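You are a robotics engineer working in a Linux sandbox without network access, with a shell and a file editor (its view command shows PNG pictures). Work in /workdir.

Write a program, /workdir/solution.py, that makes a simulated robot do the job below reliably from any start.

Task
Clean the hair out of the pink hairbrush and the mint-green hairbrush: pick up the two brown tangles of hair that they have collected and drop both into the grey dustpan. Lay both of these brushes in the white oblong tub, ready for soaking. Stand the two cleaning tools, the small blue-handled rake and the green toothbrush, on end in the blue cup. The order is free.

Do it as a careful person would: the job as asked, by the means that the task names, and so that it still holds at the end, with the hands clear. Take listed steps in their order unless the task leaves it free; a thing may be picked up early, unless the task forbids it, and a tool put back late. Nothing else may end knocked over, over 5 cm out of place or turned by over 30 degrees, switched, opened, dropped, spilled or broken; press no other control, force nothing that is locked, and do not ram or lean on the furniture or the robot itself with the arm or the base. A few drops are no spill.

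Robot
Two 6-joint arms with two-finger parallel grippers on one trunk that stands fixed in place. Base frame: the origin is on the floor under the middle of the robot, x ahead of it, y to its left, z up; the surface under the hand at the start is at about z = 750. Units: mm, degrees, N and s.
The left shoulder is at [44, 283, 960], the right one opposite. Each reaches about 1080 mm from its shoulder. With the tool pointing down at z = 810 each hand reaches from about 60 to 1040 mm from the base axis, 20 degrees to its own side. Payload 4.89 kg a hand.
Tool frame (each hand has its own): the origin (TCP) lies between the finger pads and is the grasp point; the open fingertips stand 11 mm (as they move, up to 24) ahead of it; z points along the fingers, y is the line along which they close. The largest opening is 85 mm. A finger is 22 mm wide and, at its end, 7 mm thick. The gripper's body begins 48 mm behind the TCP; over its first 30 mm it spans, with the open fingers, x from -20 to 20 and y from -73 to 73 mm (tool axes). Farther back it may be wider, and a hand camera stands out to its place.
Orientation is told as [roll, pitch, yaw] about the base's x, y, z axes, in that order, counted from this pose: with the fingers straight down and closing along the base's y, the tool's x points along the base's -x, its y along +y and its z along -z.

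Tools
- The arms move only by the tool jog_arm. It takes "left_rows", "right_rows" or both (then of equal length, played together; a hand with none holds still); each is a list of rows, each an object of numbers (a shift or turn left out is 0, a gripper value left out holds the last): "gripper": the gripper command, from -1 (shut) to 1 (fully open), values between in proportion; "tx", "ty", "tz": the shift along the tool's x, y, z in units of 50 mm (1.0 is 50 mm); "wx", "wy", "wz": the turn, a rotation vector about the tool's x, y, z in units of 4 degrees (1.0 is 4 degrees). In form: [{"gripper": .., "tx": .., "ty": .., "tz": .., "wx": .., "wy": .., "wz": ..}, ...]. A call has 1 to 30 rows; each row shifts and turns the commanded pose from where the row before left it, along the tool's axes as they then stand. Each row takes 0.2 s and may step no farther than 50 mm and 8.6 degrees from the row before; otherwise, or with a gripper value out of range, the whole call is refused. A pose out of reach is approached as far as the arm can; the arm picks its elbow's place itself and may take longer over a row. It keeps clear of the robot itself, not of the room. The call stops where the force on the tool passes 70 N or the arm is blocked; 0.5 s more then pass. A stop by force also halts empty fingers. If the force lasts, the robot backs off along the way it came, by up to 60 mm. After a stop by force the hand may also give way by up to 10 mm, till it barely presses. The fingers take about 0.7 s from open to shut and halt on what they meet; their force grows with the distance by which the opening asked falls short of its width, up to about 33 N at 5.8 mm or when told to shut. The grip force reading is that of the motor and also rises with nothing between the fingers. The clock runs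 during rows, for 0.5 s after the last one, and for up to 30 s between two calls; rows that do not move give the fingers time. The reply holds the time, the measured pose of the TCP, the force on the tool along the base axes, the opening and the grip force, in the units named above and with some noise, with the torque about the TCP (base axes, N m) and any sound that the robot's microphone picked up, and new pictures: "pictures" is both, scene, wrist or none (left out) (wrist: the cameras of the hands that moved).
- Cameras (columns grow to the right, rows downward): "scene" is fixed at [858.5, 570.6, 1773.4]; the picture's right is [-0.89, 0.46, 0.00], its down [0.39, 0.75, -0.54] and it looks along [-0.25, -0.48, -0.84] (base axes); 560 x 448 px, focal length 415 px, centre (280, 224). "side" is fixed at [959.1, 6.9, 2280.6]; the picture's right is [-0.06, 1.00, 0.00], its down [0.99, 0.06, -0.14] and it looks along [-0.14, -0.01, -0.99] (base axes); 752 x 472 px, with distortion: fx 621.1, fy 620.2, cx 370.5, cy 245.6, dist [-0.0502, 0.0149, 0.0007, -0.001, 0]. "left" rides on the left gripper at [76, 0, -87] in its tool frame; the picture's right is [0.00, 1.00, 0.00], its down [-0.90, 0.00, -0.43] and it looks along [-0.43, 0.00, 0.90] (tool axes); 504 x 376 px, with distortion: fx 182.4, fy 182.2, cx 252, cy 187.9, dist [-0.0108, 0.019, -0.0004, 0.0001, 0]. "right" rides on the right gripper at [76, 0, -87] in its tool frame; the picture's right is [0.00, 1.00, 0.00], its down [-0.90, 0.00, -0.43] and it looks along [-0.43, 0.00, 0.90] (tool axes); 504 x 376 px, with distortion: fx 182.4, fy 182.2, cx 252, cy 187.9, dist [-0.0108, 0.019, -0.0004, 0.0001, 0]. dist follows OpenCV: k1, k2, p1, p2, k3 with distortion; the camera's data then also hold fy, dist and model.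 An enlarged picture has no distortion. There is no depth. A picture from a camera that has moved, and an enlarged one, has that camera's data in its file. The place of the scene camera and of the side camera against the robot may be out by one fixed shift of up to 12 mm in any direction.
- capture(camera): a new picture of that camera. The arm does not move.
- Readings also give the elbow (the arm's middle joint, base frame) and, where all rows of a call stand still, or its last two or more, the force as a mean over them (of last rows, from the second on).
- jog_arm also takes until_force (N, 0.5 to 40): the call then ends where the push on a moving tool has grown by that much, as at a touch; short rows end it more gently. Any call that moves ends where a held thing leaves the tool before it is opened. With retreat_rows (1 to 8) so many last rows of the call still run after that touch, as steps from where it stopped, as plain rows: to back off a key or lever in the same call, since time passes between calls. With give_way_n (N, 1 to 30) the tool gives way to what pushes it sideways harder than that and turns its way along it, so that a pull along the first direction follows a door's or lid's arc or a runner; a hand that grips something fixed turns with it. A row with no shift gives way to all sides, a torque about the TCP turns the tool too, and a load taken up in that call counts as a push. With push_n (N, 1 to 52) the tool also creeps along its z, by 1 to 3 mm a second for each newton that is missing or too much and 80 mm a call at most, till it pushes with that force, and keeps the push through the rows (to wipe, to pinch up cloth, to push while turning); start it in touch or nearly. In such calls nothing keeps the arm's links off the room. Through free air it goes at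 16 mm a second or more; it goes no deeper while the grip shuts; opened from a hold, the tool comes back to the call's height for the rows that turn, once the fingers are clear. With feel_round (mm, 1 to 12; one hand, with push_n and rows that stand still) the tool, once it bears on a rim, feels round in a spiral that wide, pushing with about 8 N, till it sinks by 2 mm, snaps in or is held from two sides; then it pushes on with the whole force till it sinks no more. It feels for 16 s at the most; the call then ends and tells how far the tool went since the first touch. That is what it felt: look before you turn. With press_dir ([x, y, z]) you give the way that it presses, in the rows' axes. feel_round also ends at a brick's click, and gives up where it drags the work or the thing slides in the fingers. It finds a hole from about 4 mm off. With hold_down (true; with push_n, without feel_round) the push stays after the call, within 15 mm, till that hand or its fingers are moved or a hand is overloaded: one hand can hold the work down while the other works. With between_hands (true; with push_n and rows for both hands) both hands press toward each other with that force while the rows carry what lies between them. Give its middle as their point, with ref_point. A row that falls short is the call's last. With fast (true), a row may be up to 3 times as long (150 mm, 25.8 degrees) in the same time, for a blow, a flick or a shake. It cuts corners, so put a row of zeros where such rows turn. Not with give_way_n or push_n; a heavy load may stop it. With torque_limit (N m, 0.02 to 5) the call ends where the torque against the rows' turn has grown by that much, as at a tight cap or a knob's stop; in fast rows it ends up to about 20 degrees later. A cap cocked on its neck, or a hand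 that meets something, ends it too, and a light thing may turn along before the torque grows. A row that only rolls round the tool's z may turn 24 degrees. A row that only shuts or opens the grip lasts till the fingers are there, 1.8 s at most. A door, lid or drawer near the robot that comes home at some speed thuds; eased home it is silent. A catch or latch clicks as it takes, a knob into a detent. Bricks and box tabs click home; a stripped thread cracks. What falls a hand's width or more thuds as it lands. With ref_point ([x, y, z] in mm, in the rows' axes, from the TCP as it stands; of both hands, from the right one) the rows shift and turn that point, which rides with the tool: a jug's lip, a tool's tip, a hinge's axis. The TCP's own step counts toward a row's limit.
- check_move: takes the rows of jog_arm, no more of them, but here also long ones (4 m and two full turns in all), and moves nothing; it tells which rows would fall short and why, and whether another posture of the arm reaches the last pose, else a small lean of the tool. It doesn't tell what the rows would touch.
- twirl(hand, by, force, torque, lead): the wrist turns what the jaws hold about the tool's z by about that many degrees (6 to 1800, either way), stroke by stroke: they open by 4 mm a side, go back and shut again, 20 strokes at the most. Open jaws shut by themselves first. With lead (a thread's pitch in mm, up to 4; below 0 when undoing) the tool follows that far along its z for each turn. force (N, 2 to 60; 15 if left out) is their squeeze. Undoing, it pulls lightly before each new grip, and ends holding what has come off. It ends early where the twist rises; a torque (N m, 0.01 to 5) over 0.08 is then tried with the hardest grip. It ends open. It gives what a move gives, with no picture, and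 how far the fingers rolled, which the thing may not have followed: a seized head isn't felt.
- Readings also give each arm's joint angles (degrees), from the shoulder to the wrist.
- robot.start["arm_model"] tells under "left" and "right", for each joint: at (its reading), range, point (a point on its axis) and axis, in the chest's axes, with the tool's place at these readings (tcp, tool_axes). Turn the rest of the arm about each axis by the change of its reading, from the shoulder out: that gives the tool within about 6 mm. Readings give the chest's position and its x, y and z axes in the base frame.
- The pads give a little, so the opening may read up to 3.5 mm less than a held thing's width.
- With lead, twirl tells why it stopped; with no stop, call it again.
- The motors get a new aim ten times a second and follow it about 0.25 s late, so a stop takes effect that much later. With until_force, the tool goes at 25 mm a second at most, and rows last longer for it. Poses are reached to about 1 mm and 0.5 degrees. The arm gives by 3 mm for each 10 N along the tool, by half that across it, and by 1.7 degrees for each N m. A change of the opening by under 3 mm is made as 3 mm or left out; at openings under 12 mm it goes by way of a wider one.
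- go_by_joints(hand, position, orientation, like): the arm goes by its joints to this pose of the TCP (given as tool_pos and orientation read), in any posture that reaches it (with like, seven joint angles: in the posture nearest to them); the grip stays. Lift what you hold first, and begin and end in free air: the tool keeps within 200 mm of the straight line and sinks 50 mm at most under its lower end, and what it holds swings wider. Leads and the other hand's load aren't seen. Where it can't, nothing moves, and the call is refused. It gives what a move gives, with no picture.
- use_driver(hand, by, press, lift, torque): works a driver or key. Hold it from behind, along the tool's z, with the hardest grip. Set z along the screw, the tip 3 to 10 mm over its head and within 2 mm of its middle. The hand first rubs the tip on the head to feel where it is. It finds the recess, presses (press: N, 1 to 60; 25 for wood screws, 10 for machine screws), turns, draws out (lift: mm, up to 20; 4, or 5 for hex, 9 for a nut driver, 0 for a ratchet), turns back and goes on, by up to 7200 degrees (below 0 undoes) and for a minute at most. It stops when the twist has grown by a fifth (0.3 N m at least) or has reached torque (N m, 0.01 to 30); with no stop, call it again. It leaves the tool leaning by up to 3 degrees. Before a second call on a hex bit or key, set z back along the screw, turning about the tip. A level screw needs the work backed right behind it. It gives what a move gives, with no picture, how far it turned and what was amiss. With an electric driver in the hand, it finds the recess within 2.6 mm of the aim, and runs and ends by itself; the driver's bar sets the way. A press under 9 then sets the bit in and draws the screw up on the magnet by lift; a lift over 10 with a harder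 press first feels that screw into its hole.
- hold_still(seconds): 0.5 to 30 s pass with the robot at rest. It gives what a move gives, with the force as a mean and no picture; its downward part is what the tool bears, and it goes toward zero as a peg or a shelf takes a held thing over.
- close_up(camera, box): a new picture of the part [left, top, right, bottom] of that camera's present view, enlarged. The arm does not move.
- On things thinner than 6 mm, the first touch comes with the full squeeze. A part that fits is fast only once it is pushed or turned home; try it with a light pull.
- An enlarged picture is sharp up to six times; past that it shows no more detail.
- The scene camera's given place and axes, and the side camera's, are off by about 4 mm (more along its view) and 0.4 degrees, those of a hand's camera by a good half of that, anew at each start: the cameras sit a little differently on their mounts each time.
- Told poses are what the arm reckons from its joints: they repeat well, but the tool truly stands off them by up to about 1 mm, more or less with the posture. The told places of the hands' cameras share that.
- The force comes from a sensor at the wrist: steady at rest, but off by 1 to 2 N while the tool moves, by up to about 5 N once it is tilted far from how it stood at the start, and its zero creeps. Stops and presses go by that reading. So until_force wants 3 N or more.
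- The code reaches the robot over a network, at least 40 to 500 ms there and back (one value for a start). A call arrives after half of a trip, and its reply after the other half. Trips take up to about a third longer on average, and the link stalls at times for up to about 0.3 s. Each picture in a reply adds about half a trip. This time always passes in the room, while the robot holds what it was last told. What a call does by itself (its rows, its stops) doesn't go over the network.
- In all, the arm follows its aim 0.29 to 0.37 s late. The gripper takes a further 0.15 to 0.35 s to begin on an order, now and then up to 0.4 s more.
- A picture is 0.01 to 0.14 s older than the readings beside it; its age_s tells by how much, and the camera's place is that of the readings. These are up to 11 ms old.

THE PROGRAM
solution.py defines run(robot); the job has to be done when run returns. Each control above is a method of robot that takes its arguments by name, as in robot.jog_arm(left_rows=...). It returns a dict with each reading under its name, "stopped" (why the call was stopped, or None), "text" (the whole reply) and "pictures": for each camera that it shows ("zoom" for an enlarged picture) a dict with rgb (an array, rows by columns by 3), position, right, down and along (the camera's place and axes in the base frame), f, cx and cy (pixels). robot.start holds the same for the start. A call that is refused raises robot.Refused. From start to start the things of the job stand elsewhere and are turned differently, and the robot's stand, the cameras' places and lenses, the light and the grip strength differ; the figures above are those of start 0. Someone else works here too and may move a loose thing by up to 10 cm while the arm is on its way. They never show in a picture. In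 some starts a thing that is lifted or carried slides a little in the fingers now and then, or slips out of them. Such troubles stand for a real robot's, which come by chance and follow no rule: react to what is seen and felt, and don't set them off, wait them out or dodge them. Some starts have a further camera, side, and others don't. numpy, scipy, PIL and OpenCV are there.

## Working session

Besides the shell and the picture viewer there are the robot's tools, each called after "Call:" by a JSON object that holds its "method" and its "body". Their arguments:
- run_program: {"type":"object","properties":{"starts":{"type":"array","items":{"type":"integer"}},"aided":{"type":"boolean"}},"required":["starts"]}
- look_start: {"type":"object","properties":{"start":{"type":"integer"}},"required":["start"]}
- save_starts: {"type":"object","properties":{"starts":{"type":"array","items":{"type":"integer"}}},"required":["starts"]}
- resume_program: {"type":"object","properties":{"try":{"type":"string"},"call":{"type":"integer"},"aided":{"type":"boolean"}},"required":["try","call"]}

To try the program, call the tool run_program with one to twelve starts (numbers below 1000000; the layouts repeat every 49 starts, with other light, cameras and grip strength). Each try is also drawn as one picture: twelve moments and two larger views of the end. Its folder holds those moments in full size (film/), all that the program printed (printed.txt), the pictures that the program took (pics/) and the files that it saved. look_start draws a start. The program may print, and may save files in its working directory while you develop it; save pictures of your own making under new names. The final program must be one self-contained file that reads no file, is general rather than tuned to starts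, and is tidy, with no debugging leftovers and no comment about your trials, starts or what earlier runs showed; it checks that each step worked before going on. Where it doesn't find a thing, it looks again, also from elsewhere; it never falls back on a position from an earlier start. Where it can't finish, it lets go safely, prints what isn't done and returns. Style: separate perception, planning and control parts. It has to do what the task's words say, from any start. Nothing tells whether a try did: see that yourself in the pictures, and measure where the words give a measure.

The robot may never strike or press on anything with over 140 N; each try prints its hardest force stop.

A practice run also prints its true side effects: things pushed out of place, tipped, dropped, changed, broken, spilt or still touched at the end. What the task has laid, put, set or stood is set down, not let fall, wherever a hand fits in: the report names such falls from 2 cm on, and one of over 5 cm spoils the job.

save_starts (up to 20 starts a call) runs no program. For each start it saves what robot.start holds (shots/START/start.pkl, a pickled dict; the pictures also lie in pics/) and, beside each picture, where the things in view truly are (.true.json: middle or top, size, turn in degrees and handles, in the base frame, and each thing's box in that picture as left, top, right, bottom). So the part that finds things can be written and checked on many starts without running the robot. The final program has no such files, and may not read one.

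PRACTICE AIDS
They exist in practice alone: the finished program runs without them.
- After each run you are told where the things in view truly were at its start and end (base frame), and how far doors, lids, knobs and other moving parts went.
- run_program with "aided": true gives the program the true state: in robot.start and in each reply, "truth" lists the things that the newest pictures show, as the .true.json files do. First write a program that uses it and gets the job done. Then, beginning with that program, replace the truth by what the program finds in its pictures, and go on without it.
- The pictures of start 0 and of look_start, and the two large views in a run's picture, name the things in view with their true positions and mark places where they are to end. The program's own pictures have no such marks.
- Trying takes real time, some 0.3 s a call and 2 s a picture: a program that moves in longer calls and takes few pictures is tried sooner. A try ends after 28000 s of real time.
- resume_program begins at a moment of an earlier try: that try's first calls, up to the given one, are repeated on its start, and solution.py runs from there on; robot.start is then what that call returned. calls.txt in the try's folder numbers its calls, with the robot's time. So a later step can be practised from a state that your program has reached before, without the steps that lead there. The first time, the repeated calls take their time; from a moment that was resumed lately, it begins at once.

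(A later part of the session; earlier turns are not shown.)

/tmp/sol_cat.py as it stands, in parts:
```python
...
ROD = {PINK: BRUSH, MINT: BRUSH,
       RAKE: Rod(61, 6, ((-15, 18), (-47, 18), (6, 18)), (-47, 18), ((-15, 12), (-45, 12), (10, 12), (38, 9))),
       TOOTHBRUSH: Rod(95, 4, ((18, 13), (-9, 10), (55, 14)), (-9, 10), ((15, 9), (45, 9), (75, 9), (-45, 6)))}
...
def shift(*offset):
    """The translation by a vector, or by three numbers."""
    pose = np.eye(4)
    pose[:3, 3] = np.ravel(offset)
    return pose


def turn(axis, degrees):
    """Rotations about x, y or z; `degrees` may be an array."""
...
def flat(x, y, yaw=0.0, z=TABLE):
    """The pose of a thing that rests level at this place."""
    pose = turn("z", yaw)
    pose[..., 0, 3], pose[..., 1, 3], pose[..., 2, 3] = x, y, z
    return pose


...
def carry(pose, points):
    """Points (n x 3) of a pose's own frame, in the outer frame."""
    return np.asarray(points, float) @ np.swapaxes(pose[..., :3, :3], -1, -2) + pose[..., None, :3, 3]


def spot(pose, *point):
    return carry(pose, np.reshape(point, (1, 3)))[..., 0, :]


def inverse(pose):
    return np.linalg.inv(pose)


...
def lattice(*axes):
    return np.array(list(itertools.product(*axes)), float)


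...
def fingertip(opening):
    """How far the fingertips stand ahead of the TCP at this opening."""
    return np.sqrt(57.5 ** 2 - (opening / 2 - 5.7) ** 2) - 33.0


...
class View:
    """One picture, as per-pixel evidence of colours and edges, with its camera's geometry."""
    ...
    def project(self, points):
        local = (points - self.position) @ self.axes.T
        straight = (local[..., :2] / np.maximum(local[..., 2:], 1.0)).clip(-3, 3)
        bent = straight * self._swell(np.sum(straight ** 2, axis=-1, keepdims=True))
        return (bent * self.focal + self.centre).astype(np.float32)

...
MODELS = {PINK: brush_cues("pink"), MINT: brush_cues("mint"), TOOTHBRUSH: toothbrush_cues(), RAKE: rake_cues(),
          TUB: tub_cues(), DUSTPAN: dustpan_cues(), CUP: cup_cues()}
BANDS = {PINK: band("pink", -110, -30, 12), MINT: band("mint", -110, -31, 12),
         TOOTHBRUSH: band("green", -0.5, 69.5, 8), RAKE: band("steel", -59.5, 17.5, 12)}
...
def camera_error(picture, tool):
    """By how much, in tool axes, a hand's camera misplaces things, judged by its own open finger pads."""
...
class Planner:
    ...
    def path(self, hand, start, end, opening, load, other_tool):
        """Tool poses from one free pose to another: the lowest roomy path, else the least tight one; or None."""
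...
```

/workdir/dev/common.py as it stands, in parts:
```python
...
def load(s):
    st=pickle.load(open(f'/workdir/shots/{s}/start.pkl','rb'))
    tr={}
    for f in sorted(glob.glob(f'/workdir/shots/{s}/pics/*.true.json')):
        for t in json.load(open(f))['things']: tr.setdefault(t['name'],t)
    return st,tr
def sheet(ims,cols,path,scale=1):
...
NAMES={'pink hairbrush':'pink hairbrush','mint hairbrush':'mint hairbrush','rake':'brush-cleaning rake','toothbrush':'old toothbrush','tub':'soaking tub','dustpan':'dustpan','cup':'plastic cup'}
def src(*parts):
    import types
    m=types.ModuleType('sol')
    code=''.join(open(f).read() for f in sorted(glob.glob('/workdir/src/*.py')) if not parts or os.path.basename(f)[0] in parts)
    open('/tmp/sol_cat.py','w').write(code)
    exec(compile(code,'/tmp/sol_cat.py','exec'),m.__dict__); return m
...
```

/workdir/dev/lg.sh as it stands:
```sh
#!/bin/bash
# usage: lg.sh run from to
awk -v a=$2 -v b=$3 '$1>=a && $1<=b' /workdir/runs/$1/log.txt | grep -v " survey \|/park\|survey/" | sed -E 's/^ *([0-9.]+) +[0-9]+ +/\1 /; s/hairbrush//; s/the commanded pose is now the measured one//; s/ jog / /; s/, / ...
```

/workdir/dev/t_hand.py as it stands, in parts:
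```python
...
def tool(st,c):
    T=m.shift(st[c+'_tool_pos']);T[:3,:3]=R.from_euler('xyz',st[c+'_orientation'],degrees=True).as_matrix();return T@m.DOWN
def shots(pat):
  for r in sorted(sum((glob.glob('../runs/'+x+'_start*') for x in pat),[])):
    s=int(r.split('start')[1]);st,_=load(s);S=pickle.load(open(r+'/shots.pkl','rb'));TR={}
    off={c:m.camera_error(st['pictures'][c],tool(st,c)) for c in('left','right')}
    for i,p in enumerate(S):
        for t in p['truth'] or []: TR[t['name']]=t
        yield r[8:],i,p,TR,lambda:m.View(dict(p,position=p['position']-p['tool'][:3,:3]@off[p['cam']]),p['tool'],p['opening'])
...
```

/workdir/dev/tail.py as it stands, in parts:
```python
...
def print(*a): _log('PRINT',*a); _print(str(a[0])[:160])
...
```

View /workdir/runs/020_start56/film.png

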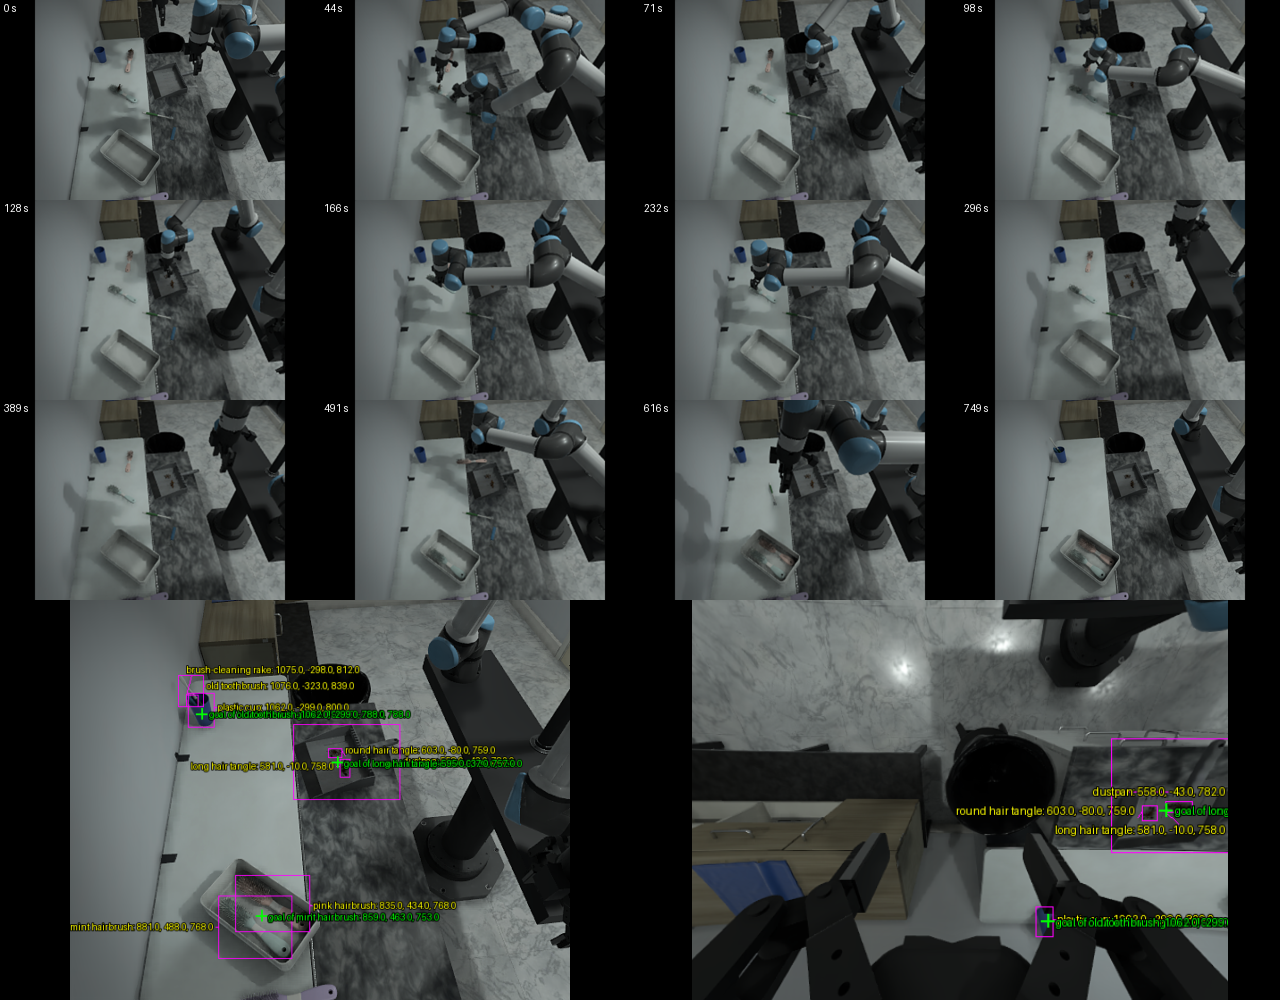

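```bash
cd /workdir && dev/lg.sh 020_start56 138 175; echo ...; dev/lg.sh 020_start56 410 450; echo ...; dev/lg.sh 020_start52 218 245; echo ....;  dev/lg.sh 020_start61 200 245
```

```text
140.9 #61 capture left pick_up shot 20
140.9 locate mint  [910.  41. 750.] -39 score 0.84 err 1.1 2.5 1.2
140.9 #62 l 5 pick_up/hover [900.4 49.7 800.5] [0 -10 -39] w 43.9 F [-0.1 -0.1 -0.1] 
144.7 #63 capture left pick_up shot 21
144.7 #64 l 6 pick_up/feel [900.1 49.5 776.5] [0 -10 -39] w 43.9 F [0.3 -0.4 0.2] 
147.7 #65 l 1 pick_up [900.2 49.5 776.7] [0 -10 -39] w 22.3 F [0.3 -0.8 0.6] 
149.4 #66 l 7 pick_up/withdraw [892.9 54.7 879.6] [0 -10 -39] w 22.3 F [0.6 0.1 -0.7] 
151.5 #67 l 11 put_down [899.1 537.1 961.7] [20 -10 -44] w 22.3 F [0.6 -0.5 0.1] 
154.6 #68 capture left put_down shot 22
154.6 TRUTH mint  ([911.0 532.0 950.0] -42.0 20)
154.6 locate tub [860. 463. 750.] 139 score 1.11 err 0.1 0.6 -1.1
154.6 #69 l 7 put_down/hover [845.0 466.4 876.8] [20 -9 -45] w 22.3 F [0.4 -0.2 0.0] 
157.7 #70 capture left put_down shot 23
157.7 TRUTH mint  ([857.0 461.0 865.0] -43.0 19)
157.7 SLID mint  [-1.3  2.7 -1. ] pitch 6.4 tilt true 19 fit 20
157.7 #71 l 8 put_down/withdraw [893.8 533.8 961.3] [20 -10 -45] w 22.3 F [0.0 0.4 -0.2] 
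161.0 #72 l 1 put_down [895.8 533.5 959.6] [20 -10 -44] w 22.3 F [0.3 -0.2 -0.1] 
162.0 #73 capture left put_down shot 24
162.0 TRUTH mint  ([908.0 528.0 948.0] -42.0 20)
162.0 locate tub [860. 463. 750.] 139 score 1.11 err 0.4 0.5 -0.6
162.0 PRINT mint : no way to put it down
162.0 #74 l 11 let_go_safely [891.9 54.8 879.1] [0 -10 -39] w 22.3 F [0.6 -0.3 -0.6] 
166.2 #75 l 5 let_go_safely/hover [900.9 50.2 802.0] [0 -10 -39] w 22.3 F [0.2 -0.2 -0.2] 
168.0 #76 l 6 let_go_safely/feel [900.4 49.2 776.6] [0 -10 -39] w 22.3 F [-0.2 -0.9 0.9] 
170.0 #77 l 1 let_go_safely [900.2 49.0 775.5] [0 -10 -39] w 43.7 F [0.3 -0.7 0.5] 
171.4 #78 l 8 let_go_safely/withdraw [892.9 55.0 880.7] [0 -10 -39] w 43.7 F [0.2 -0.1 -0.2] 
...
415.3 #172 capture left pick_up shot 65
415.3 locate mint  [920.  42. 750.] -38 score 0.84 err 1.0 3.4 1.6
415.3 #173 l 5 pick_up/hover [909.4 49.6 801.1] [0 -10 -38] w 44.9 F [0.1 0.0 -0.2] 
418.2 #174 capture left pick_up shot 66
418.2 #175 l 6 pick_up/feel [909.4 49.8 776.0] [0 -10 -38] w 44.9 F [0.2 -0.3 0.1] 
421.1 #176 l 1 pick_up [909.4 49.8 776.1] [0 -10 -38] w 22.3 F [0.2 -0.8 0.5] 
422.8 #177 l 8 pick_up/withdraw [903.5 56.3 880.1] [0 -10 -38] w 22.3 F [0.3 0.0 -1.0] 
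425.2 #178 l 11 put_down [897.5 535.0 959.9] [21 -9 -44] w 22.1 F [-0.1 0.1 -0.4] 
429.2 #179 capture left put_down shot 67
429.2 TRUTH mint  ([911.0 529.0 950.0] -41.0 15)
429.2 locate tub [859. 463. 750.] 139 score 1.13 err 0.0 0.6 -1.0
429.2 #180 l 7 put_down/hover [844.8 467.0 877.4] [20 -9 -45] w 22.1 F [-0.3 -0.2 0.0] 
433.2 #181 capture left put_down shot 68
433.2 TRUTH mint  ([858.0 461.0 868.0] -42.0 14)
433.2 #182 l 20 put_down/feel [866.1 491.9 788.6] [21 -9 -44] w 22.1 F [-0.3 -0.1 -0.2] 
438.9 #183 l 1 put_down [866.0 491.8 787.7] [21 -9 -44] w 33.1 F [-0.6 -0.1 0.4] 
440.3 #184 l 15 put_down/withdraw [893.7 532.5 960.3] [21 -9 -44] w 33.1 F [-0.2 0.0 0.2] 
444.1 #185 l 1 put_down [894.4 532.5 960.5] [21 -9 -44] w 85.1 F [0.4 0.0 0.4] 
446.1 #186 capture left put_down shot 69
446.1 TRUTH mint  ([881.0 488.0 768.0] -42.0 0)
446.1 locate mint  [883. 486. 750.] -43 score 0.89 err 2.2 -0.1 -1.2
...
222.7 #102 capture left pick_up shot 37
222.7 locate mint  [900. 106. 750.] 35 score 0.89 err 0.9 0.9 0.4
222.7 #103 l 5 pick_up/hover [889.4 97.4 800.7] [0 -10 36] w 43.9 F [0.3 0.5 0.2] 
226.3 #104 capture left pick_up shot 38
226.3 #105 l 6 pick_up/feel [889.2 98.4 777.3] [0 -10 36] w 43.9 F [0.0 0.1 0.0] 
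229.3 #106 l 1 pick_up [889.1 98.4 777.1] [0 -10 36] w 22.3 F [0.1 0.1 0.0] 
231.5 #107 l 7 pick_up/withdraw [882.1 93.6 880.7] [0 -10 36] w 22.3 F [-0.1 0.4 -0.9] 
233.6 #108 l 9 put_down [690.1 406.9 961.1] [20 -10 -7] w 22.3 F [0.5 0.6 -1.2] 
236.2 #109 capture left put_down shot 39
236.2 TRUTH mint  ([703.0 410.0 950.0] -5.0 20)
236.2 SLID mint  [-1.9  1.5 -1.1] pitch 6.7 tilt true 20 fit 21
236.2 locate tub [726. 327. 750.] 176 score 1.16 err -1.3 -0.6 -0.7
236.2 PRINT mint : no way to put it down
236.2 #110 l 9 let_go_safely [883.7 92.7 879.4] [0 -10 35] w 22.3 F [0.0 0.4 -1.0] 
239.8 #111 l 5 let_go_safely/hover [889.9 98.6 802.0] [0 -10 36] w 22.3 F [0.2 0.0 -0.6] 
241.5 #112 l 6 let_go_safely/feel [889.8 99.1 776.7] [0 -10 36] w 21.6 F [0.2 0.5 0.3] 
243.5 #113 l 1 let_go_safely [888.8 99.3 776.6] [0 -10 35] w 43.9 F [0.2 0.4 -0.1] 
244.8 #114 l 7 let_go_safely/withdraw [882.2 93.4 880.6] [0 -10 36] w 43.9 F [0.1 0.1 -0.8] 
....
200.8 #89 l 1 put_down [787.1 466.9 960.1] [20 9 13] w 85.2 F [-0.2 -1.5 0.6] 
202.5 #90 capture left put_down shot 29
202.5 TRUTH pink  ([794.0 425.0 768.0] 7.0 0)
202.5 locate pink  [796. 426. 750.] 8 score 0.77 err 2.1 0.5 0.8
202.5 #91 l 11 pick_up [427.2 235.4 876.3] [0 28 -70] w 85.2 F [-0.3 -0.8 0.5] 
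206.5 #92 capture left pick_up shot 30
206.5 locate rake [400. 309. 750.] 110 score 0.91 err -0.4 -1.1 0.5
206.5 #93 close_up left pick_up shot 31
206.5 locate rake [400. 309. 750.] 110 score 1.14 err 0.0 -0.8 -0.4
206.5 #94 l 5 pick_up/hover [417.7 260.7 801.3] [0 28 -70] w 39.6 F [-0.3 -0.7 -0.1] 
209.7 #95 capture left pick_up shot 32
209.7 #96 l 6 pick_up/feel [417.5 259.6 775.9] [0 28 -70] w 39.6 F [-0.3 -0.5 0.8] 
212.4 #97 l 1 pick_up [418.3 259.4 777.0] [0 28 -70] w 18.0 F [0.7 -0.4 3.5] 
213.9 #98 l 7 pick_up/withdraw [424.8 235.8 876.0] [0 28 -71] w 18.0 F [-0.6 -0.7 -0.3] 
216.0 #99 l 12 put_down [598.4 -243.9 1023.9] [0 -36 -40] w 18.0 F [1.4 2.4 -1.2] 
219.4 #100 capture left put_down shot 33
219.4 TRUTH brush-cleaning rake ([601.0 -246.0 962.0] 140.0 75)
219.4 SLID rake [  3.2  -1.1 -25.7] pitch 27.0 tilt true 75 fit 91
219.4 locate cup [ 589. -304.  750.] -6 score 1.13 err 0.1 -2.0 -0.0
219.4 #101 l 3 put_down [607.0 -253.4 1047.4] [0 -14 -40] w 18.0 F [0.7 0.6 -0.9] 
221.5 #102 capture left put_down shot 34
221.5 TRUTH brush-cleaning rake ([592.0 -241.0 989.0] 140.0 52)
221.5 locate cup [ 592. -303.  750.] -7 score 1.08 err 2.5 -0.8 -0.0
221.5 #103 l 4 put_down/hover [591.2 -302.1 1012.2] [0 -26 -40] w 18.0 F [1.2 1.4 -0.8] 
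223.6 #104 capture left put_down shot 35
223.6 TRUTH brush-cleaning rake ([585.0 -298.0 951.0] 140.0 65)
223.6 #105 l 25 put_down/feel [590.6 -303.1 898.5] [0 -26 -40] w 18.0 F [1.3 1.6 -0.7] 
229.9 #106 capture left put_down/leave_in_cup shot 36
229.9 TRUTH brush-cleaning rake ([585.0 -299.0 837.0] 140.0 65)
229.9 TRUTH plastic cup ([580.0 -297.0 800.0] -162.0 0)
229.9 SLID rake [-11.2   1.1  11.5] pitch -13.9 tilt true 65 fit 67
229.9 #107 l 1 put_down/leave_in_cup [590.0 -302.7 898.3] [0 -26 -40] w 85.2 F [1.1 1.3 -0.5] 
232.1 #108 l 7 put_down/leave_in_cup/withdraw [556.9 -274.3 987.9] [0 -26 -40] w 85.2 F [1.3 1.5 -1.2] 
239.2 #110 r 10 put_down/leave_in_cup/look_into_cup [659.2 -286.2 1060.1] [-1 0 12] w 85.2 F [0.2 -0.1 0.5] 
242.0 #111 capture right put_down/leave_in_cup/look_into_cup shot 37
242.0 TRUTH brush-cleaning rake ([590.0 -302.0 812.0] 138.0 71)
242.0 #112 close_up right put_down/leave_in_cup/look_into_cup shot 38
242.0 #113 r 3 put_down/leave_in_cup/look_into_cup [594.1 -222.0 1059.8] [0 0 12] w 85.2 F [0.1 0.0 -0.1] 
243.9 #114 capture right put_down/leave_in_cup/look_into_cup shot 39
243.9 #115 close_up right put_down/leave_in_cup/look_into_cup shot 40
243.9 #116 r 4 put_down/leave_in_cup/look_into_cup [628.7 -376.6 1060.5] [0 0 12] w 85.2 F [0.0 0.5 0.2] 
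```

```bash
cd /workdir/dev && cat t_hand.py; cat common.py; cat sh.py; cat draw.py
```

```text
from common import *
from scipy.spatial.transform import Rotation as R
import time
m=src('a','b');rng=np.random.default_rng(0);E={}
def tool(st,c):
    T=m.shift(st[c+'_tool_pos']);T[:3,:3]=R.from_euler('xyz',st[c+'_orientation'],degrees=True).as_matrix();return T@m.DOWN
def shots(pat):
  for r in sorted(sum((glob.glob('../runs/'+x+'_start*') for x in pat),[])):
    s=int(r.split('start')[1]);st,_=load(s);S=pickle.load(open(r+'/shots.pkl','rb'));TR={}
    off={c:m.camera_error(st['pictures'][c],tool(st,c)) for c in('left','right')}
    for i,p in enumerate(S):
        for t in p['truth'] or []: TR[t['name']]=t
        yield r[8:],i,p,TR,lambda:m.View(dict(p,position=p['position']-p['tool'][:3,:3]@off[p['cam']]),p['tool'],p['opening'])
if __name__=='__main__':
  for r,i,p,TR,V in shots(['012']):
    if p['tag'] in('put_down/home_in','put_down/descend'):
        _,n,held=p['load'];v=V();T=p['tool'];o=[];H=m.ROD[n].half_length;ends=[(-H,0,0),(H,0,0)]
        pv=m.shift(0,0,18)
        for a,sw in((0,0),(8,0),(-8,0),(25,0),(-25,0),(0,10),(0,-10),(0,25)):
            f=m.fit_in_hand(v,n,T,pv@m.turn('y',sw)@m.inverse(pv)@held@m.shift(a,0,0))
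            o.append(np.linalg.norm(m.carry(f.pose,ends)-m.carry(held,ends),axis=1).max())
            if not a and not sw: s0=f.score
        print(r[4:],i,n[:4],'head' if held[0,0]>0 else 'tail','%.2f'%s0,np.round(o).astype(int),round(TR[NAMES[n]]['tilt']-np.degrees(np.arccos((T@held)[2,2].clip(-1,1)))))
import pickle, json, glob, numpy as np, cv2, os
def load(s):
    st=pickle.load(open(f'/workdir/shots/{s}/start.pkl','rb'))
    tr={}
    for f in sorted(glob.glob(f'/workdir/shots/{s}/pics/*.true.json')):
        for t in json.load(open(f))['things']: tr.setdefault(t['name'],t)
    return st,tr
def sheet(ims,cols,path,scale=1):
    h=max(i.shape[0] for i in ims); w=max(i.shape[1] for i in ims)
    rows=(len(ims)+cols-1)//cols
    o=np.zeros((rows*h,cols*w,3),np.uint8)
    for k,i in enumerate(ims):
        if i.ndim==2: i=np.dstack([i]*3)
        o[k//cols*h:k//cols*h+i.shape[0],k%cols*w:k%cols*w+i.shape[1]]=i
    if scale!=1: o=cv2.resize(o,None,fx=scale,fy=scale,interpolation=cv2.INTER_AREA if scale<1 else cv2.INTER_CUBIC)
    cv2.imwrite(path,o[...,::-1])
def proj(p,X):
    d=np.asarray(X,float)-p['position']; z=d@p['along']
    return np.stack([p['cx']+p['f']*(d@p['right'])/z,p['cy']+p['f']*(d@p['down'])/z],-1)
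def rect(p,c,yaw,z,L,W,res):
    a=np.radians(yaw); u,v=np.meshgrid(np.arange(-L,L+1e-6,res),np.arange(W,-W-1e-6,-res))
    X=np.dstack([c[0]+u*np.cos(a)-v*np.sin(a),c[1]+u*np.sin(a)+v*np.cos(a),np.full(u.shape,z)])
    m=(proj(p,X)-0.5).astype(np.float32)
    im=p['rgb'].astype(np.float32); im=im/np.median(im.reshape(-1,3)/(im.mean(2).reshape(-1,1)+1e-3),0)
    ok=cv2.remap(np.ones(im.shape[:2],np.float32),m,None,cv2.INTER_LINEAR)
    return cv2.remap(im,m,None,cv2.INTER_CUBIC),ok
def grid(im,L,W,res,step=10):
    im=np.clip(im,0,255).astype(np.uint8).copy()
    for x in range(-L//step*step,L+1,step):
        for y in range(-W//step*step,W+1,step):
            cv2.circle(im,(int(round((x+L)/res)),int(round((W-y)/res))),2 if x%50==0 and y%50==0 else 0,(255,255,0) if (x or y) else (255,0,0),-1)
    return im
NAMES={'pink hairbrush':'pink hairbrush','mint hairbrush':'mint hairbrush','rake':'brush-cleaning rake','toothbrush':'old toothbrush','tub':'soaking tub','dustpan':'dustpan','cup':'plastic cup'}
def src(*parts):
    import types
    m=types.ModuleType('sol')
    code=''.join(open(f).read() for f in sorted(glob.glob('/workdir/src/*.py')) if not parts or os.path.basename(f)[0] in parts)
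    open('/tmp/sol_cat.py','w').write(code)
    exec(compile(code,'/tmp/sol_cat.py','exec'),m.__dict__); return m
def err(m,n,pose,t):
    c=t.get('centre',t.get('top')); d=(m.inverse(m.flat(c[0],c[1],t['yaw'] if n!='cup' else 0))@pose)
    per={'tub':180,'cup':1e-9}.get(n,360)
    return d[0,3],d[1,3],(m.yaw_of(d)+per/2)%per-per/2
#!/usr/bin/env python3
# sh.py cols run:i,j,k ...
import sys;sys.path.insert(0,'/workdir/dev')
from common import *
ims=[]
for a in sys.argv[2:]:
    r,ix=a.split(':');S=pickle.load(open(f'/workdir/runs/{r}/shots.pkl','rb'))
    for i in ix.split(','):
        im=np.ascontiguousarray(S[int(i)]['rgb']).astype(np.float32); im=np.clip(255*(im/np.percentile(im,99.5))**0.75,0,255).astype(np.uint8)
        cv2.putText(im,f'{r} {i}',(4,14),0,0.5,(255,255,0),1); ims.append(im)
if os.path.exists('/workdir/viz/s.png'): os.remove('/workdir/viz/s.png')
sheet(ims,int(sys.argv[1]),'/workdir/viz/s.png',min(1,1600/(504*int(sys.argv[1]))))
from t_plan import *
def draw(sc,title='',k=0.36):
    im=np.full((int(1000*k),int(1300*k),3),255,np.uint8)
    def px(P): return np.int32(np.c_[(650-P[:,1])*k,(1220-P[:,0])*k])
    cv2.polylines(im,[px(m.carry(sc.counter,[(-328,940,0),(-328,0,0),(0,0,0),(0,-215,0),(395,-215,0),(395,940,0)]))],True,(0,0,0))
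    col={m.PINK:(230,120,130),m.MINT:(60,190,170),m.RAKE:(30,90,200),m.TOOTHBRUSH:(0,150,0),m.TUB:(150,150,0),m.DUSTPAN:(90,90,90)}
    for n,p in sc.poses.items():
        if n==m.CUP: cv2.circle(im,tuple(px(p[None,:3,3])[0].tolist()),int(37*k),(0,0,255),2); continue
        for x0,x1,y0,y1,_ in m.BOXES[n]: cv2.fillPoly(im,[px(m.carry(p,[(x0,y0,0),(x1,y0,0),(x1,y1,0),(x0,y1,0)]))],col[n])
    for t in sc.tangles: cv2.circle(im,tuple(px(t.point[None])[0].tolist()),4,(120,60,0),-1)
    cv2.putText(im,title,(2,im.shape[0]-6),0,.45,(0,0,0)); im[:,-1]=0; im[-1]=0
    return im
if __name__=='__main__': sheet([draw(scene_of(int(s))[1],s) for s in sys.argv[1:]],3,'../viz/s.png')
```

```bash
cd /workdir/dev && python3 sh.py 3 020_start61:33,34,35 020_start56:22,23 020_start52:39; grep -h SLID ../runs/01[6-9]_*/log.txt ../runs/020_*/log.txt | wc -l; grep SLID ../runs/01[3-9]_*/log.txt ../runs/020_*/log.txt | sed 's/..\/runs\///; s/log.txt: *//; s/  */ /g'
```

```text
27
013_start4/112.9 354 SLID mint hairbrush [ 2.8 0.1 -1. ] pitch 4.3 tilt true 17 fit 20
013_start4/204.4 544 SLID rake [-1.6 0.2 -6.6] pitch 8.6 tilt true 75 fit 76
013_start7/144.2 382 SLID pink hairbrush [ 2.3 -0.6 -1.3] pitch 5.6 tilt true 5 fit 5
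013_start7/310.5 746 SLID toothbrush [ 3.9 0.1 -0.6] pitch -2.3 tilt true 4 fit 2
016_start1/236.9 641 SLID pink hairbrush [ 3. 0.7 -0.8] pitch 3.3 tilt true 22 fit 20
016_start10/277.3 700 SLID pink hairbrush [ 3.2 -0.1 -0.6] pitch 2.4 tilt true 11 fit 20
016_start19/274.1 708 SLID mint hairbrush [ 1.5 -0.2 1.1] pitch -6.2 tilt true 20 fit 20
016_start19/277.2 715 SLID mint hairbrush [ 1.4 0.2 -0.8] pitch 4.2 tilt true 21 fit 20
016_start29/548.4 1232 SLID toothbrush [ 4.6 -0.3 -0.2] pitch 1.2 tilt true 63 fit 63
016_start4/139.4 446 SLID mint hairbrush [ 4. -0.1 -2.1] pitch 8.1 tilt true 24 fit 21
016_start5/167.1 499 SLID pink hairbrush [ 3. -1.5 -1. ] pitch 4.5 tilt true 12 fit 20
019_start1/233.7 655 SLID pink hairbrush [ 3.1 1.2 -1.1] pitch 4.5 tilt true 24 fit 20
019_start14/282.6 803 SLID pink hairbrush [3.5 0. 2.6] pitch -13.6 tilt true 11 fit 20
019_start14/387.3 1018 SLID rake [ 0.1 -0.7 -2.5] pitch 9.3 tilt true 0 fit 9
019_start15/279.5 690 SLID rake [-3.1 -0.3 -3.1] pitch 4.4 tilt true 79 fit 80
019_start19/145.3 521 SLID mint hairbrush [ 1.8 -0.7 1.3] pitch -6.3 tilt true 20 fit 21
019_start19/148.3 528 SLID mint hairbrush [ 0.4 -0.1 -0.8] pitch 3.6 tilt true 20 fit 20
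019_start23/170.8 551 SLID mint hairbrush [-0.1 1.4 -1. ] pitch 5.7 tilt true 12 fit 16
019_start23/373.4 917 SLID toothbrush [-4.8 1. 1.3] pitch 3.9 tilt true 174 fit 4
019_start29/228.2 687 SLID rake [ 1.2 -0.6 -6.9] pitch 8.6 tilt true 70 fit 72
020_start49/220.4 584 SLID pink hairbrush [ 2.1 1.6 -0.6] pitch 3.1 tilt true 5 fit 2
020_start49/303.9 728 SLID rake [ 6.8 -0.3 -1. ] pitch 2.6 tilt true 4 fit 2
020_start52/236.2 643 SLID mint hairbrush [-1.9 1.5 -1.1] pitch 6.7 tilt true 20 fit 21
020_start56/157.7 468 SLID mint hairbrush [-1.3 2.7 -1. ] pitch 6.4 tilt true 19 fit 20
020_start56/251.1 641 SLID mint hairbrush [-0.3 1.1 -1.2] pitch 6.2 tilt true 23 fit 20
020_start56/342.7 821 SLID mint hairbrush [-0.5 1. -1.4] pitch 7.7 tilt true 15 fit 21
020_start61/219.4 570 SLID rake [ 3.2 -1.1 -25.7] pitch 27.0 tilt true 75 fit 91
020_start61/229.9 590 SLID rake [-11.2 1.1 11.5] pitch -13.9 tilt true 65 fit 67
020_start66/142.1 425 SLID mint hairbrush [ 2.4 -0. -1.1] pitch 5.0 tilt true 16 fit 20
020_start66/295.0 700 SLID toothbrush [ 3.4 0.1 -0.1] pitch 0.8 tilt true 65 fit 64
020_start67/208.6 544 SLID pink hairbrush [ 1.4 -1.3 -0.9] pitch 4.9 tilt true 0 fit 5
```

View /workdir/viz/s.png

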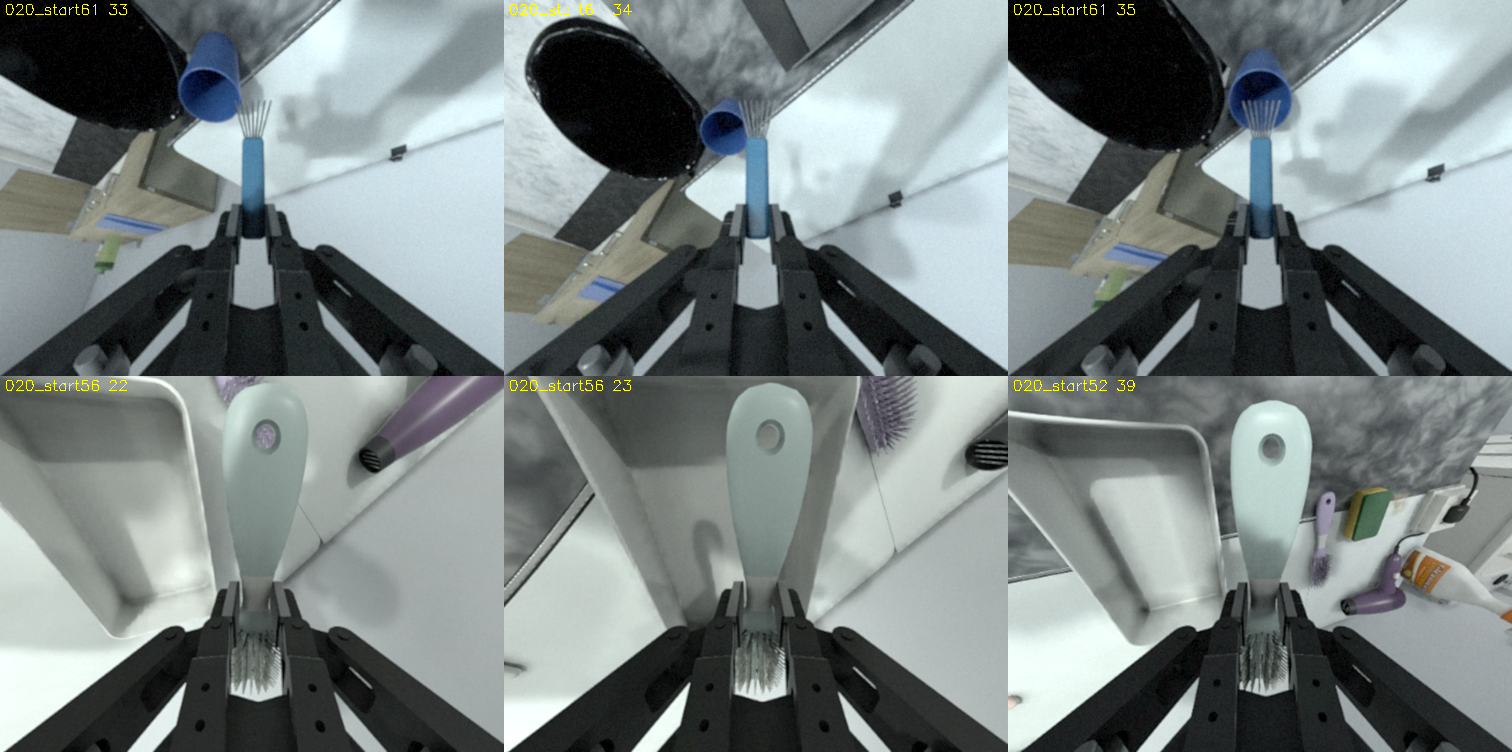

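```bash
cd /workdir/dev && cat > mk_hand.py <<'E'
from t_hand import *
out=[];prev=None;last=None
for r,i,p,TR,V in shots(['01[2-9]','02*']):
    L=p.get('load')
    if not L or L[2] is None or p['cam']!=L[0]: 
        if not L: last=None
        continue
    t={x['name']:x for x in p['truth'] or []}.get(NAMES[L[1]])
    if last!=(r,L[1]): held0=L[2]; last=(r,L[1]); first=True
    if t is None: continue
    v=V()
    q={k:p[k] for k in p if k not in('poses','truth','counter','load')}; q['position']=v.position
    out.append(dict(run=r,i=i,name=L[1],held0=held0,first=first,truth=t,pic=q)); first=False
pickle.dump(out,open('/tmp/hand.pkl','wb')); print(len(out))
E
python3 mk_hand.py
cat > t_slide.py <<'E'
from common import *
import sys
m=src('a','b'); D=pickle.load(open('/tmp/hand.pkl','rb'))
def true_pose(d):
    n=d['name'];t=d['truth'];T=d['pic']['tool'];h=d['held0'];pv=m.shift(0,0,m.fingertip(20)-m.ROD[n].height)
    a,sw=m.lattice(np.arange(-30,30.1,.5),np.arange(-45,45.1,.5)).T
    P=pv@m.turn('y',sw)@m.inverse(pv)@h@m.flat(a,0*a,0*a,0)
    W=T@P; c=m.spot(W,0,0,{'rake':7,'toothbrush':8}.get(n,14)); e=(c-t['centre'])@T[:3,:3]
    cost=e[:,0]**2+e[:,2]**2
    if n in m.TOOLS:
        tilt=np.degrees(np.arccos(W[:,2,2].clip(-1,1))); cost=cost+np.minimum((tilt-t['tilt'])**2,(180-tilt-t['tilt'])**2)*4+0.002*sw**2
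    else: cost=cost+0.05*sw**2
    k=np.argmin(cost); return P[k],a[k],sw[k],np.sqrt(cost[k])
if __name__=='__main__':
  for n in m.TOOLS:
    for d in D:
        if d['name']==n:
            P,a,sw,c=true_pose(d)
            if abs(a)>2.5 or abs(sw)>2.5 or c>4: print(n,d['run'],d['i'],a,sw,round(c,1),'head' if d['held0'][0,0]>0 else 'tail')
E
python3 t_slide.py
```

```text
Traceback (most recent call last):
  File "/workdir/dev/mk_hand.py", line 3, in <module>
    for r,i,p,TR,V in shots(['01[2-9]','02*']):
                      ~~~~~^^^^^^^^^^^^^^^^^^^
  File "/workdir/dev/t_hand.py", line 9, in shots
    s=int(r.split('start')[1]);st,_=load(s);S=pickle.load(open(r+'/shots.pkl','rb'));TR={}
                                                          ~~~~^^^^^^^^^^^^^^^^^^^^^
FileNotFoundError: [Errno 2] No such file or directory: '../runs/014_start0/shots.pkl'
Traceback (most recent call last):
  File "/workdir/dev/t_slide.py", line 3, in <module>
    m=src('a','b'); D=pickle.load(open('/tmp/hand.pkl','rb'))
                                  ~~~~^^^^^^^^^^^^^^^^^^^^^^
FileNotFoundError: [Errno 2] No such file or directory: '/tmp/hand.pkl'
```

```bash
cd /workdir/dev && python3 - <<'E'
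s=open('t_hand.py').read()
s=s.replace("""    s=int(r.split('start')[1]);st,_=load(s);S=pickle.load(open(r+'/shots.pkl','rb'));TR={}
    off={c:m.camera_error(st['pictures'][c],tool(st,c)) for c in('left','right')}
""","""    if not os.path.exists(r+'/shots.pkl'): continue
    S=pickle.load(open(r+'/shots.pkl','rb'));TR={}
    off=eval(open(r+'/log.txt').readline().split('camera')[1])
""")
open('t_hand.py','w').write(s)
E
python3 mk_hand.py; python3 t_slide.py; df -h /workdir | tail -1
```

```text
/dev/vda        252G  6.2G   75G   8% /Traceback (most recent call last):
  File "/workdir/dev/mk_hand.py", line 3, in <module>
    for r,i,p,TR,V in shots(['01[2-9]','02*']):
                      ~~~~~^^^^^^^^^^^^^^^^^^^
  File "/workdir/dev/t_hand.py", line 11, in shots
    off=eval(open(r+'/log.txt').readline().split('camera')[1])
             ~~~~~~~~~~~~~~~~~~~~~~~~~~~~~~~~~~~~~~~~~~~~~^^^
IndexError: list index out of range
Traceback (most recent call last):
  File "/workdir/dev/t_slide.py", line 3, in <module>
    m=src('a','b'); D=pickle.load(open('/tmp/hand.pkl','rb'))
                                  ~~~~^^^^^^^^^^^^^^^^^^^^^^
FileNotFoundError: [Errno 2] No such file or directory: '/tmp/hand.pkl'
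```

```bash
cd /workdir/dev && python3 - <<'E'
s=open('t_hand.py').read()
s=s.replace("""    off=eval(open(r+'/log.txt').readline().split('camera')[1])
""","""    l=open(r+'/log.txt').readline()
    if 'camera' not in l: continue
    off=eval(l.split('camera')[1])
""")
open('t_hand.py','w').write(s)
E
python3 mk_hand.py; python3 t_slide.py
```

```text
570
rake 013_start1 45 1.0 -4.5 1.6 head
rake 013_start1 46 0.0 -4.0 0.2 head
rake 013_start1 47 0.5 -3.0 0.4 head
rake 013_start10 39 1.0 -3.0 1.6 head
rake 013_start10 40 1.0 -3.0 0.9 head
rake 013_start10 41 1.5 -3.0 1.2 head
rake 013_start4 38 2.5 -7.5 1.2 head
rake 013_start4 39 2.5 -9.5 0.8 head
rake 013_start4 40 2.0 -7.0 1.5 head
rake 016_start23 65 3.0 0.0 1.5 head
rake 016_start23 67 3.0 0.0 0.7 head
rake 019_start10 33 0.5 -4.0 0.4 head
rake 019_start10 34 0.5 -4.0 0.2 head
rake 019_start10 35 0.5 -4.0 0.6 head
rake 019_start15 41 -1.0 -3.0 0.9 head
rake 019_start15 42 -2.0 -3.5 1.0 head
rake 019_start15 43 -1.5 -3.0 1.0 head
rake 019_start15 44 -1.5 -3.5 0.6 head
rake 019_start15 45 -1.5 -3.5 0.6 head
rake 019_start19 40 1.0 -3.0 1.5 head
rake 019_start19 41 1.5 -3.0 0.9 head
rake 019_start19 42 1.0 -3.0 0.9 head
rake 019_start29 33 3.5 -6.5 1.1 head
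rake 019_start29 34 3.5 -6.5 0.8 head
rake 019_start29 35 4.5 -6.5 1.1 head
rake 020_start49 38 2.0 -5.0 5.7 head
rake 020_start49 39 3.0 -5.5 5.5 head
rake 020_start49 44 -0.5 -3.0 0.8 head
rake 020_start49 45 0.5 -3.5 0.9 head
rake 020_start49 46 0.5 -3.0 1.0 head
rake 020_start58 48 0.5 -3.0 0.6 head
rake 020_start58 49 1.5 -3.0 0.6 head
rake 020_start58 50 0.5 -3.0 0.7 head
rake 020_start61 33 3.0 -11.0 1.2 head
rake 020_start61 34 2.0 -10.5 2.3 head
rake 020_start61 35 2.5 -11.0 1.1 head
rake 020_start61 36 2.5 -11.0 1.6 head
toothbrush 013_start10 74 2.5 -6.0 1.5 head
toothbrush 013_start10 75 2.5 -5.5 1.5 head
toothbrush 013_start7 57 3.5 -4.0 0.4 head
toothbrush 013_start7 58 3.5 -4.0 0.9 head
toothbrush 013_start7 59 3.0 -4.0 0.7 head
toothbrush 013_start7 60 4.0 -2.0 0.5 head
toothbrush 016_start1 57 4.5 0.0 0.3 head
toothbrush 016_start10 60 2.0 -3.0 0.7 head
toothbrush 016_start10 61 2.5 -3.5 0.7 head
toothbrush 016_start10 88 3.0 0.0 0.6 head
toothbrush 016_start13 79 0.5 3.0 0.9 head
toothbrush 016_start13 104 9.5 45.0 76.3 head
toothbrush 016_start13 105 8.5 45.0 76.4 head
toothbrush 016_start13 109 -1.5 -20.0 2.0 head
toothbrush 016_start15 168 2.5 -4.0 0.9 head
toothbrush 016_start15 169 2.5 -3.5 1.1 head
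toothbrush 016_start23 76 3.0 -4.0 1.0 head
toothbrush 016_start23 77 3.5 4.0 1.0 head
toothbrush 016_start29 138 4.5 -1.0 0.4 head
toothbrush 016_start29 139 5.0 -1.0 0.7 head
toothbrush 016_start29 140 5.0 -1.5 0.4 head
toothbrush 016_start4 54 1.5 -3.0 0.3 head
toothbrush 016_start4 70 4.0 -1.0 0.7 head
toothbrush 016_start4 71 4.0 1.0 0.2 head
toothbrush 016_start4 72 3.5 1.0 0.6 head
toothbrush 019_start10 44 2.5 -4.5 0.4 head
toothbrush 019_start10 45 3.0 -5.0 0.7 head
toothbrush 019_start13 48 -0.5 -3.0 0.4 head
toothbrush 019_start15 54 1.0 -3.0 0.3 head
toothbrush 019_start23 70 3.5 6.5 1.7 head
toothbrush 019_start23 71 3.0 2.0 2.4 head
toothbrush 019_start23 75 2.5 -3.5 2.7 head
toothbrush 019_start23 76 2.0 -25.0 1.2 head
toothbrush 019_start23 77 2.0 -25.0 1.2 head
toothbrush 020_start49 67 3.0 0.0 0.2 head
toothbrush 020_start49 68 4.0 0.0 0.5 head
toothbrush 020_start49 69 3.5 0.0 0.4 head
toothbrush 020_start52 80 3.0 -1.0 0.6 head
toothbrush 020_start52 81 3.0 -1.0 0.3 head
toothbrush 020_start52 82 3.0 -1.0 0.7 head
toothbrush 020_start55 47 0.0 4.0 0.5 tail
toothbrush 020_start55 48 1.5 -5.0 1.3 tail
toothbrush 020_start56 106 10.5 45.0 80.7 head
toothbrush 020_start56 107 10.0 45.0 78.6 head
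toothbrush 020_start56 114 -2.5 -22.0 1.1 head
toothbrush 020_start56 115 -2.0 -18.0 1.4 head
toothbrush 020_start56 116 -2.5 -17.0 1.0 head
toothbrush 020_start58 59 3.0 0.0 0.3 head
toothbrush 020_start61 46 3.0 -2.0 0.3 head
toothbrush 020_start66 55 4.0 -1.0 1.1 head
toothbrush 020_start66 56 4.0 -1.5 0.3 head
toothbrush 020_start66 57 6.0 -1.0 0.4 head
```

```bash
cd /workdir/dev && cat > t_slide2.py <<'E'
from t_slide import *
import time
rng=np.random.default_rng(0)
def views(names):
    for d in D:
        if d['name'] in names and d['pic']['opening']>3:
            P,a,sw,c=true_pose(d)
            if d['name'] in m.TOOLS and (c>4 or abs(sw)>15): continue
            yield d,P,m.View(d['pic'],d['pic']['tool'],d['pic']['opening'])
def tip_err(n,A,B):
    H=m.ROD[n].half_length; e=m.carry(A,[(H,0,5),(-H,0,5)])-m.carry(B,[(H,0,5),(-H,0,5)]); return np.linalg.norm(e[:,[0,2]],axis=1)[:1 if n in m.TOOLS else 2].max()
def test(fns,names,show=9):
    E={}
    for d,P,v in views(names):
        n=d['name'];T=d['pic']['tool'];pv=m.shift(0,0,m.fingertip(20)-m.ROD[n].height)
        r=np.random.default_rng(d['i']+len(d['run']))
        for kind,h in (('real',d['held0']),('pert',pv@m.turn('y',r.choice([-1,1])*r.uniform(5,14))@m.inverse(pv)@d['held0']@m.shift(r.uniform(-6,6),0,0))):
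            for k,f in fns.items():
                q=f(v,n,T,h); e=tip_err(n,h if q is None else q,P); E.setdefault((n,kind,k),[]).append(e)
                if e>show and kind=='real': print(k,n,d['run'],d['i'],round(e,1),'before',round(tip_err(n,h,P),1))
    for k in sorted(E): e=np.array(E[k]); print(k,len(e),'med %.1f p90 %.1f p98 %.1f max %.1f'%(np.median(e),*np.percentile(e,[90,98]),e.max()))
if __name__=='__main__':
    t=time.time(); test({'cur':m.slid_pose},m.RODS if len(sys.argv)<2 else m.TOOLS); print(time.time()-t)
E
python3 t_slide2.py
```

```text
cur mint hairbrush 013_start4 21 9.4 before 2.0
cur rake 013_start4 40 13.1 before 13.1
cur mint hairbrush 013_start7 19 14.1 before 14.1
cur pink hairbrush 013_start7 23 15.7 before 4.5
cur pink hairbrush 013_start7 24 13.7 before 3.7
cur pink hairbrush 016_start1 38 9.8 before 2.7
cur pink hairbrush 016_start10 43 18.5 before 13.9
cur pink hairbrush 016_start10 44 31.9 before 14.9
cur mint hairbrush 016_start19 61 14.6 before 4.1
cur pink hairbrush 016_start19 74 9.6 before 9.6
cur mint hairbrush 016_start4 22 21.5 before 5.9
cur mint hairbrush 016_start4 23 15.5 before 4.6
cur pink hairbrush 016_start5 27 12.1 before 3.7
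cur pink hairbrush 016_start5 28 12.7 before 3.7
cur pink hairbrush 019_start1 35 14.0 before 5.6
cur pink hairbrush 019_start1 36 18.1 before 7.8
cur pink hairbrush 019_start14 47 49.8 before 21.2
cur rake 019_start14 66 12.9 before 2.0
cur mint hairbrush 019_start19 22 12.0 before 5.0
cur mint hairbrush 019_start23 28 18.6 before 6.8
cur mint hairbrush 019_start23 29 26.8 before 11.0
cur mint hairbrush 019_start23 30 25.9 before 7.8
cur toothbrush 019_start23 70 16.8 before 10.2
cur toothbrush 019_start23 71 11.2 before 4.3
cur mint hairbrush 019_start29 22 10.4 before 10.4
cur mint hairbrush 019_start29 23 9.4 before 9.4
cur rake 019_start29 35 12.7 before 12.7
cur pink hairbrush 020_start49 28 12.1 before 4.1
cur mint hairbrush 020_start52 39 21.0 before 6.4
cur mint hairbrush 020_start52 53 16.4 before 16.4
cur mint hairbrush 020_start56 38 20.3 before 6.5
cur mint hairbrush 020_start56 39 19.2 before 6.4
cur mint hairbrush 020_start56 53 24.0 before 7.5
cur mint hairbrush 020_start56 54 9.9 before 9.9
cur rake 020_start61 33 33.5 before 20.6
cur mint hairbrush 020_start66 24 13.3 before 4.1
cur mint hairbrush 020_start66 25 13.6 before 4.6
('mint hairbrush', 'pert', 'cur') 104 med 13.2 p90 27.4 p98 34.7 max 36.1
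('mint hairbrush', 'real', 'cur') 104 med 3.3 p90 14.4 p98 23.8 max 26.8
('pink hairbrush', 'pert', 'cur') 119 med 8.9 p90 23.3 p98 31.1 max 52.8
('pink hairbrush', 'real', 'cur') 119 med 2.4 p90 8.8 p98 18.4 max 49.8
('rake', 'pert', 'cur') 171 med 7.2 p90 22.3 p98 25.2 max 36.2
('rake', 'real', 'cur') 171 med 1.2 p90 5.6 p98 10.9 max 33.5
('toothbrush', 'pert', 'cur') 164 med 4.4 p90 19.7 p98 24.0 max 24.7
('toothbrush', 'real', 'cur') 164 med 1.5 p90 5.5 p98 8.7 max 16.8
209.68580198287964
```

```bash
cd /workdir/dev && cat > t_slide3.py <<'E'
from t_slide2 import *
ims=[]
for n in m.RODS:
    k=0
    for d,P,v in views([n]):
        if d['i']%5 or not d['run'].startswith('020'): continue
        k+=1
        if k>5: break
        T=d['pic']['tool'];im=np.ascontiguousarray(d['pic']['rgb']).astype(np.float32); im=np.clip(255*(im/np.percentile(im,99.5))**0.75,0,255).astype(np.uint8)
        z=3 if n==m.RAKE else 1.6 if n in m.BRUSHES else 2.2
        y0={m.RAKE:85,m.TOOTHBRUSH:90}.get(n,0)
        im=cv2.resize(im,None,fx=z,fy=z,interpolation=cv2.INTER_CUBIC)
        for cue in m.MODELS[n]+m.BANDS[n]:
            if cue.evidence!='edge' and abs(cue.weight)!=0.6: continue
            px=(v.project(m.carry(T@P,cue.points))+.5)*z
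            for q in px: cv2.circle(im,(int(q[0]),int(q[1])),1 if cue.evidence=='edge' else 0,(255,255,0) if cue.evidence=='edge' else (255,0,0) if cue.weight<0 else (0,0,0),-1)
        c=int(252*z); ims.append(im[int(y0*z):int(y0*z)+500,c-80:c+80])
sheet(ims,10,'../viz/s.png')
E
python3 t_slide3.py
```

```text
(no output)
```

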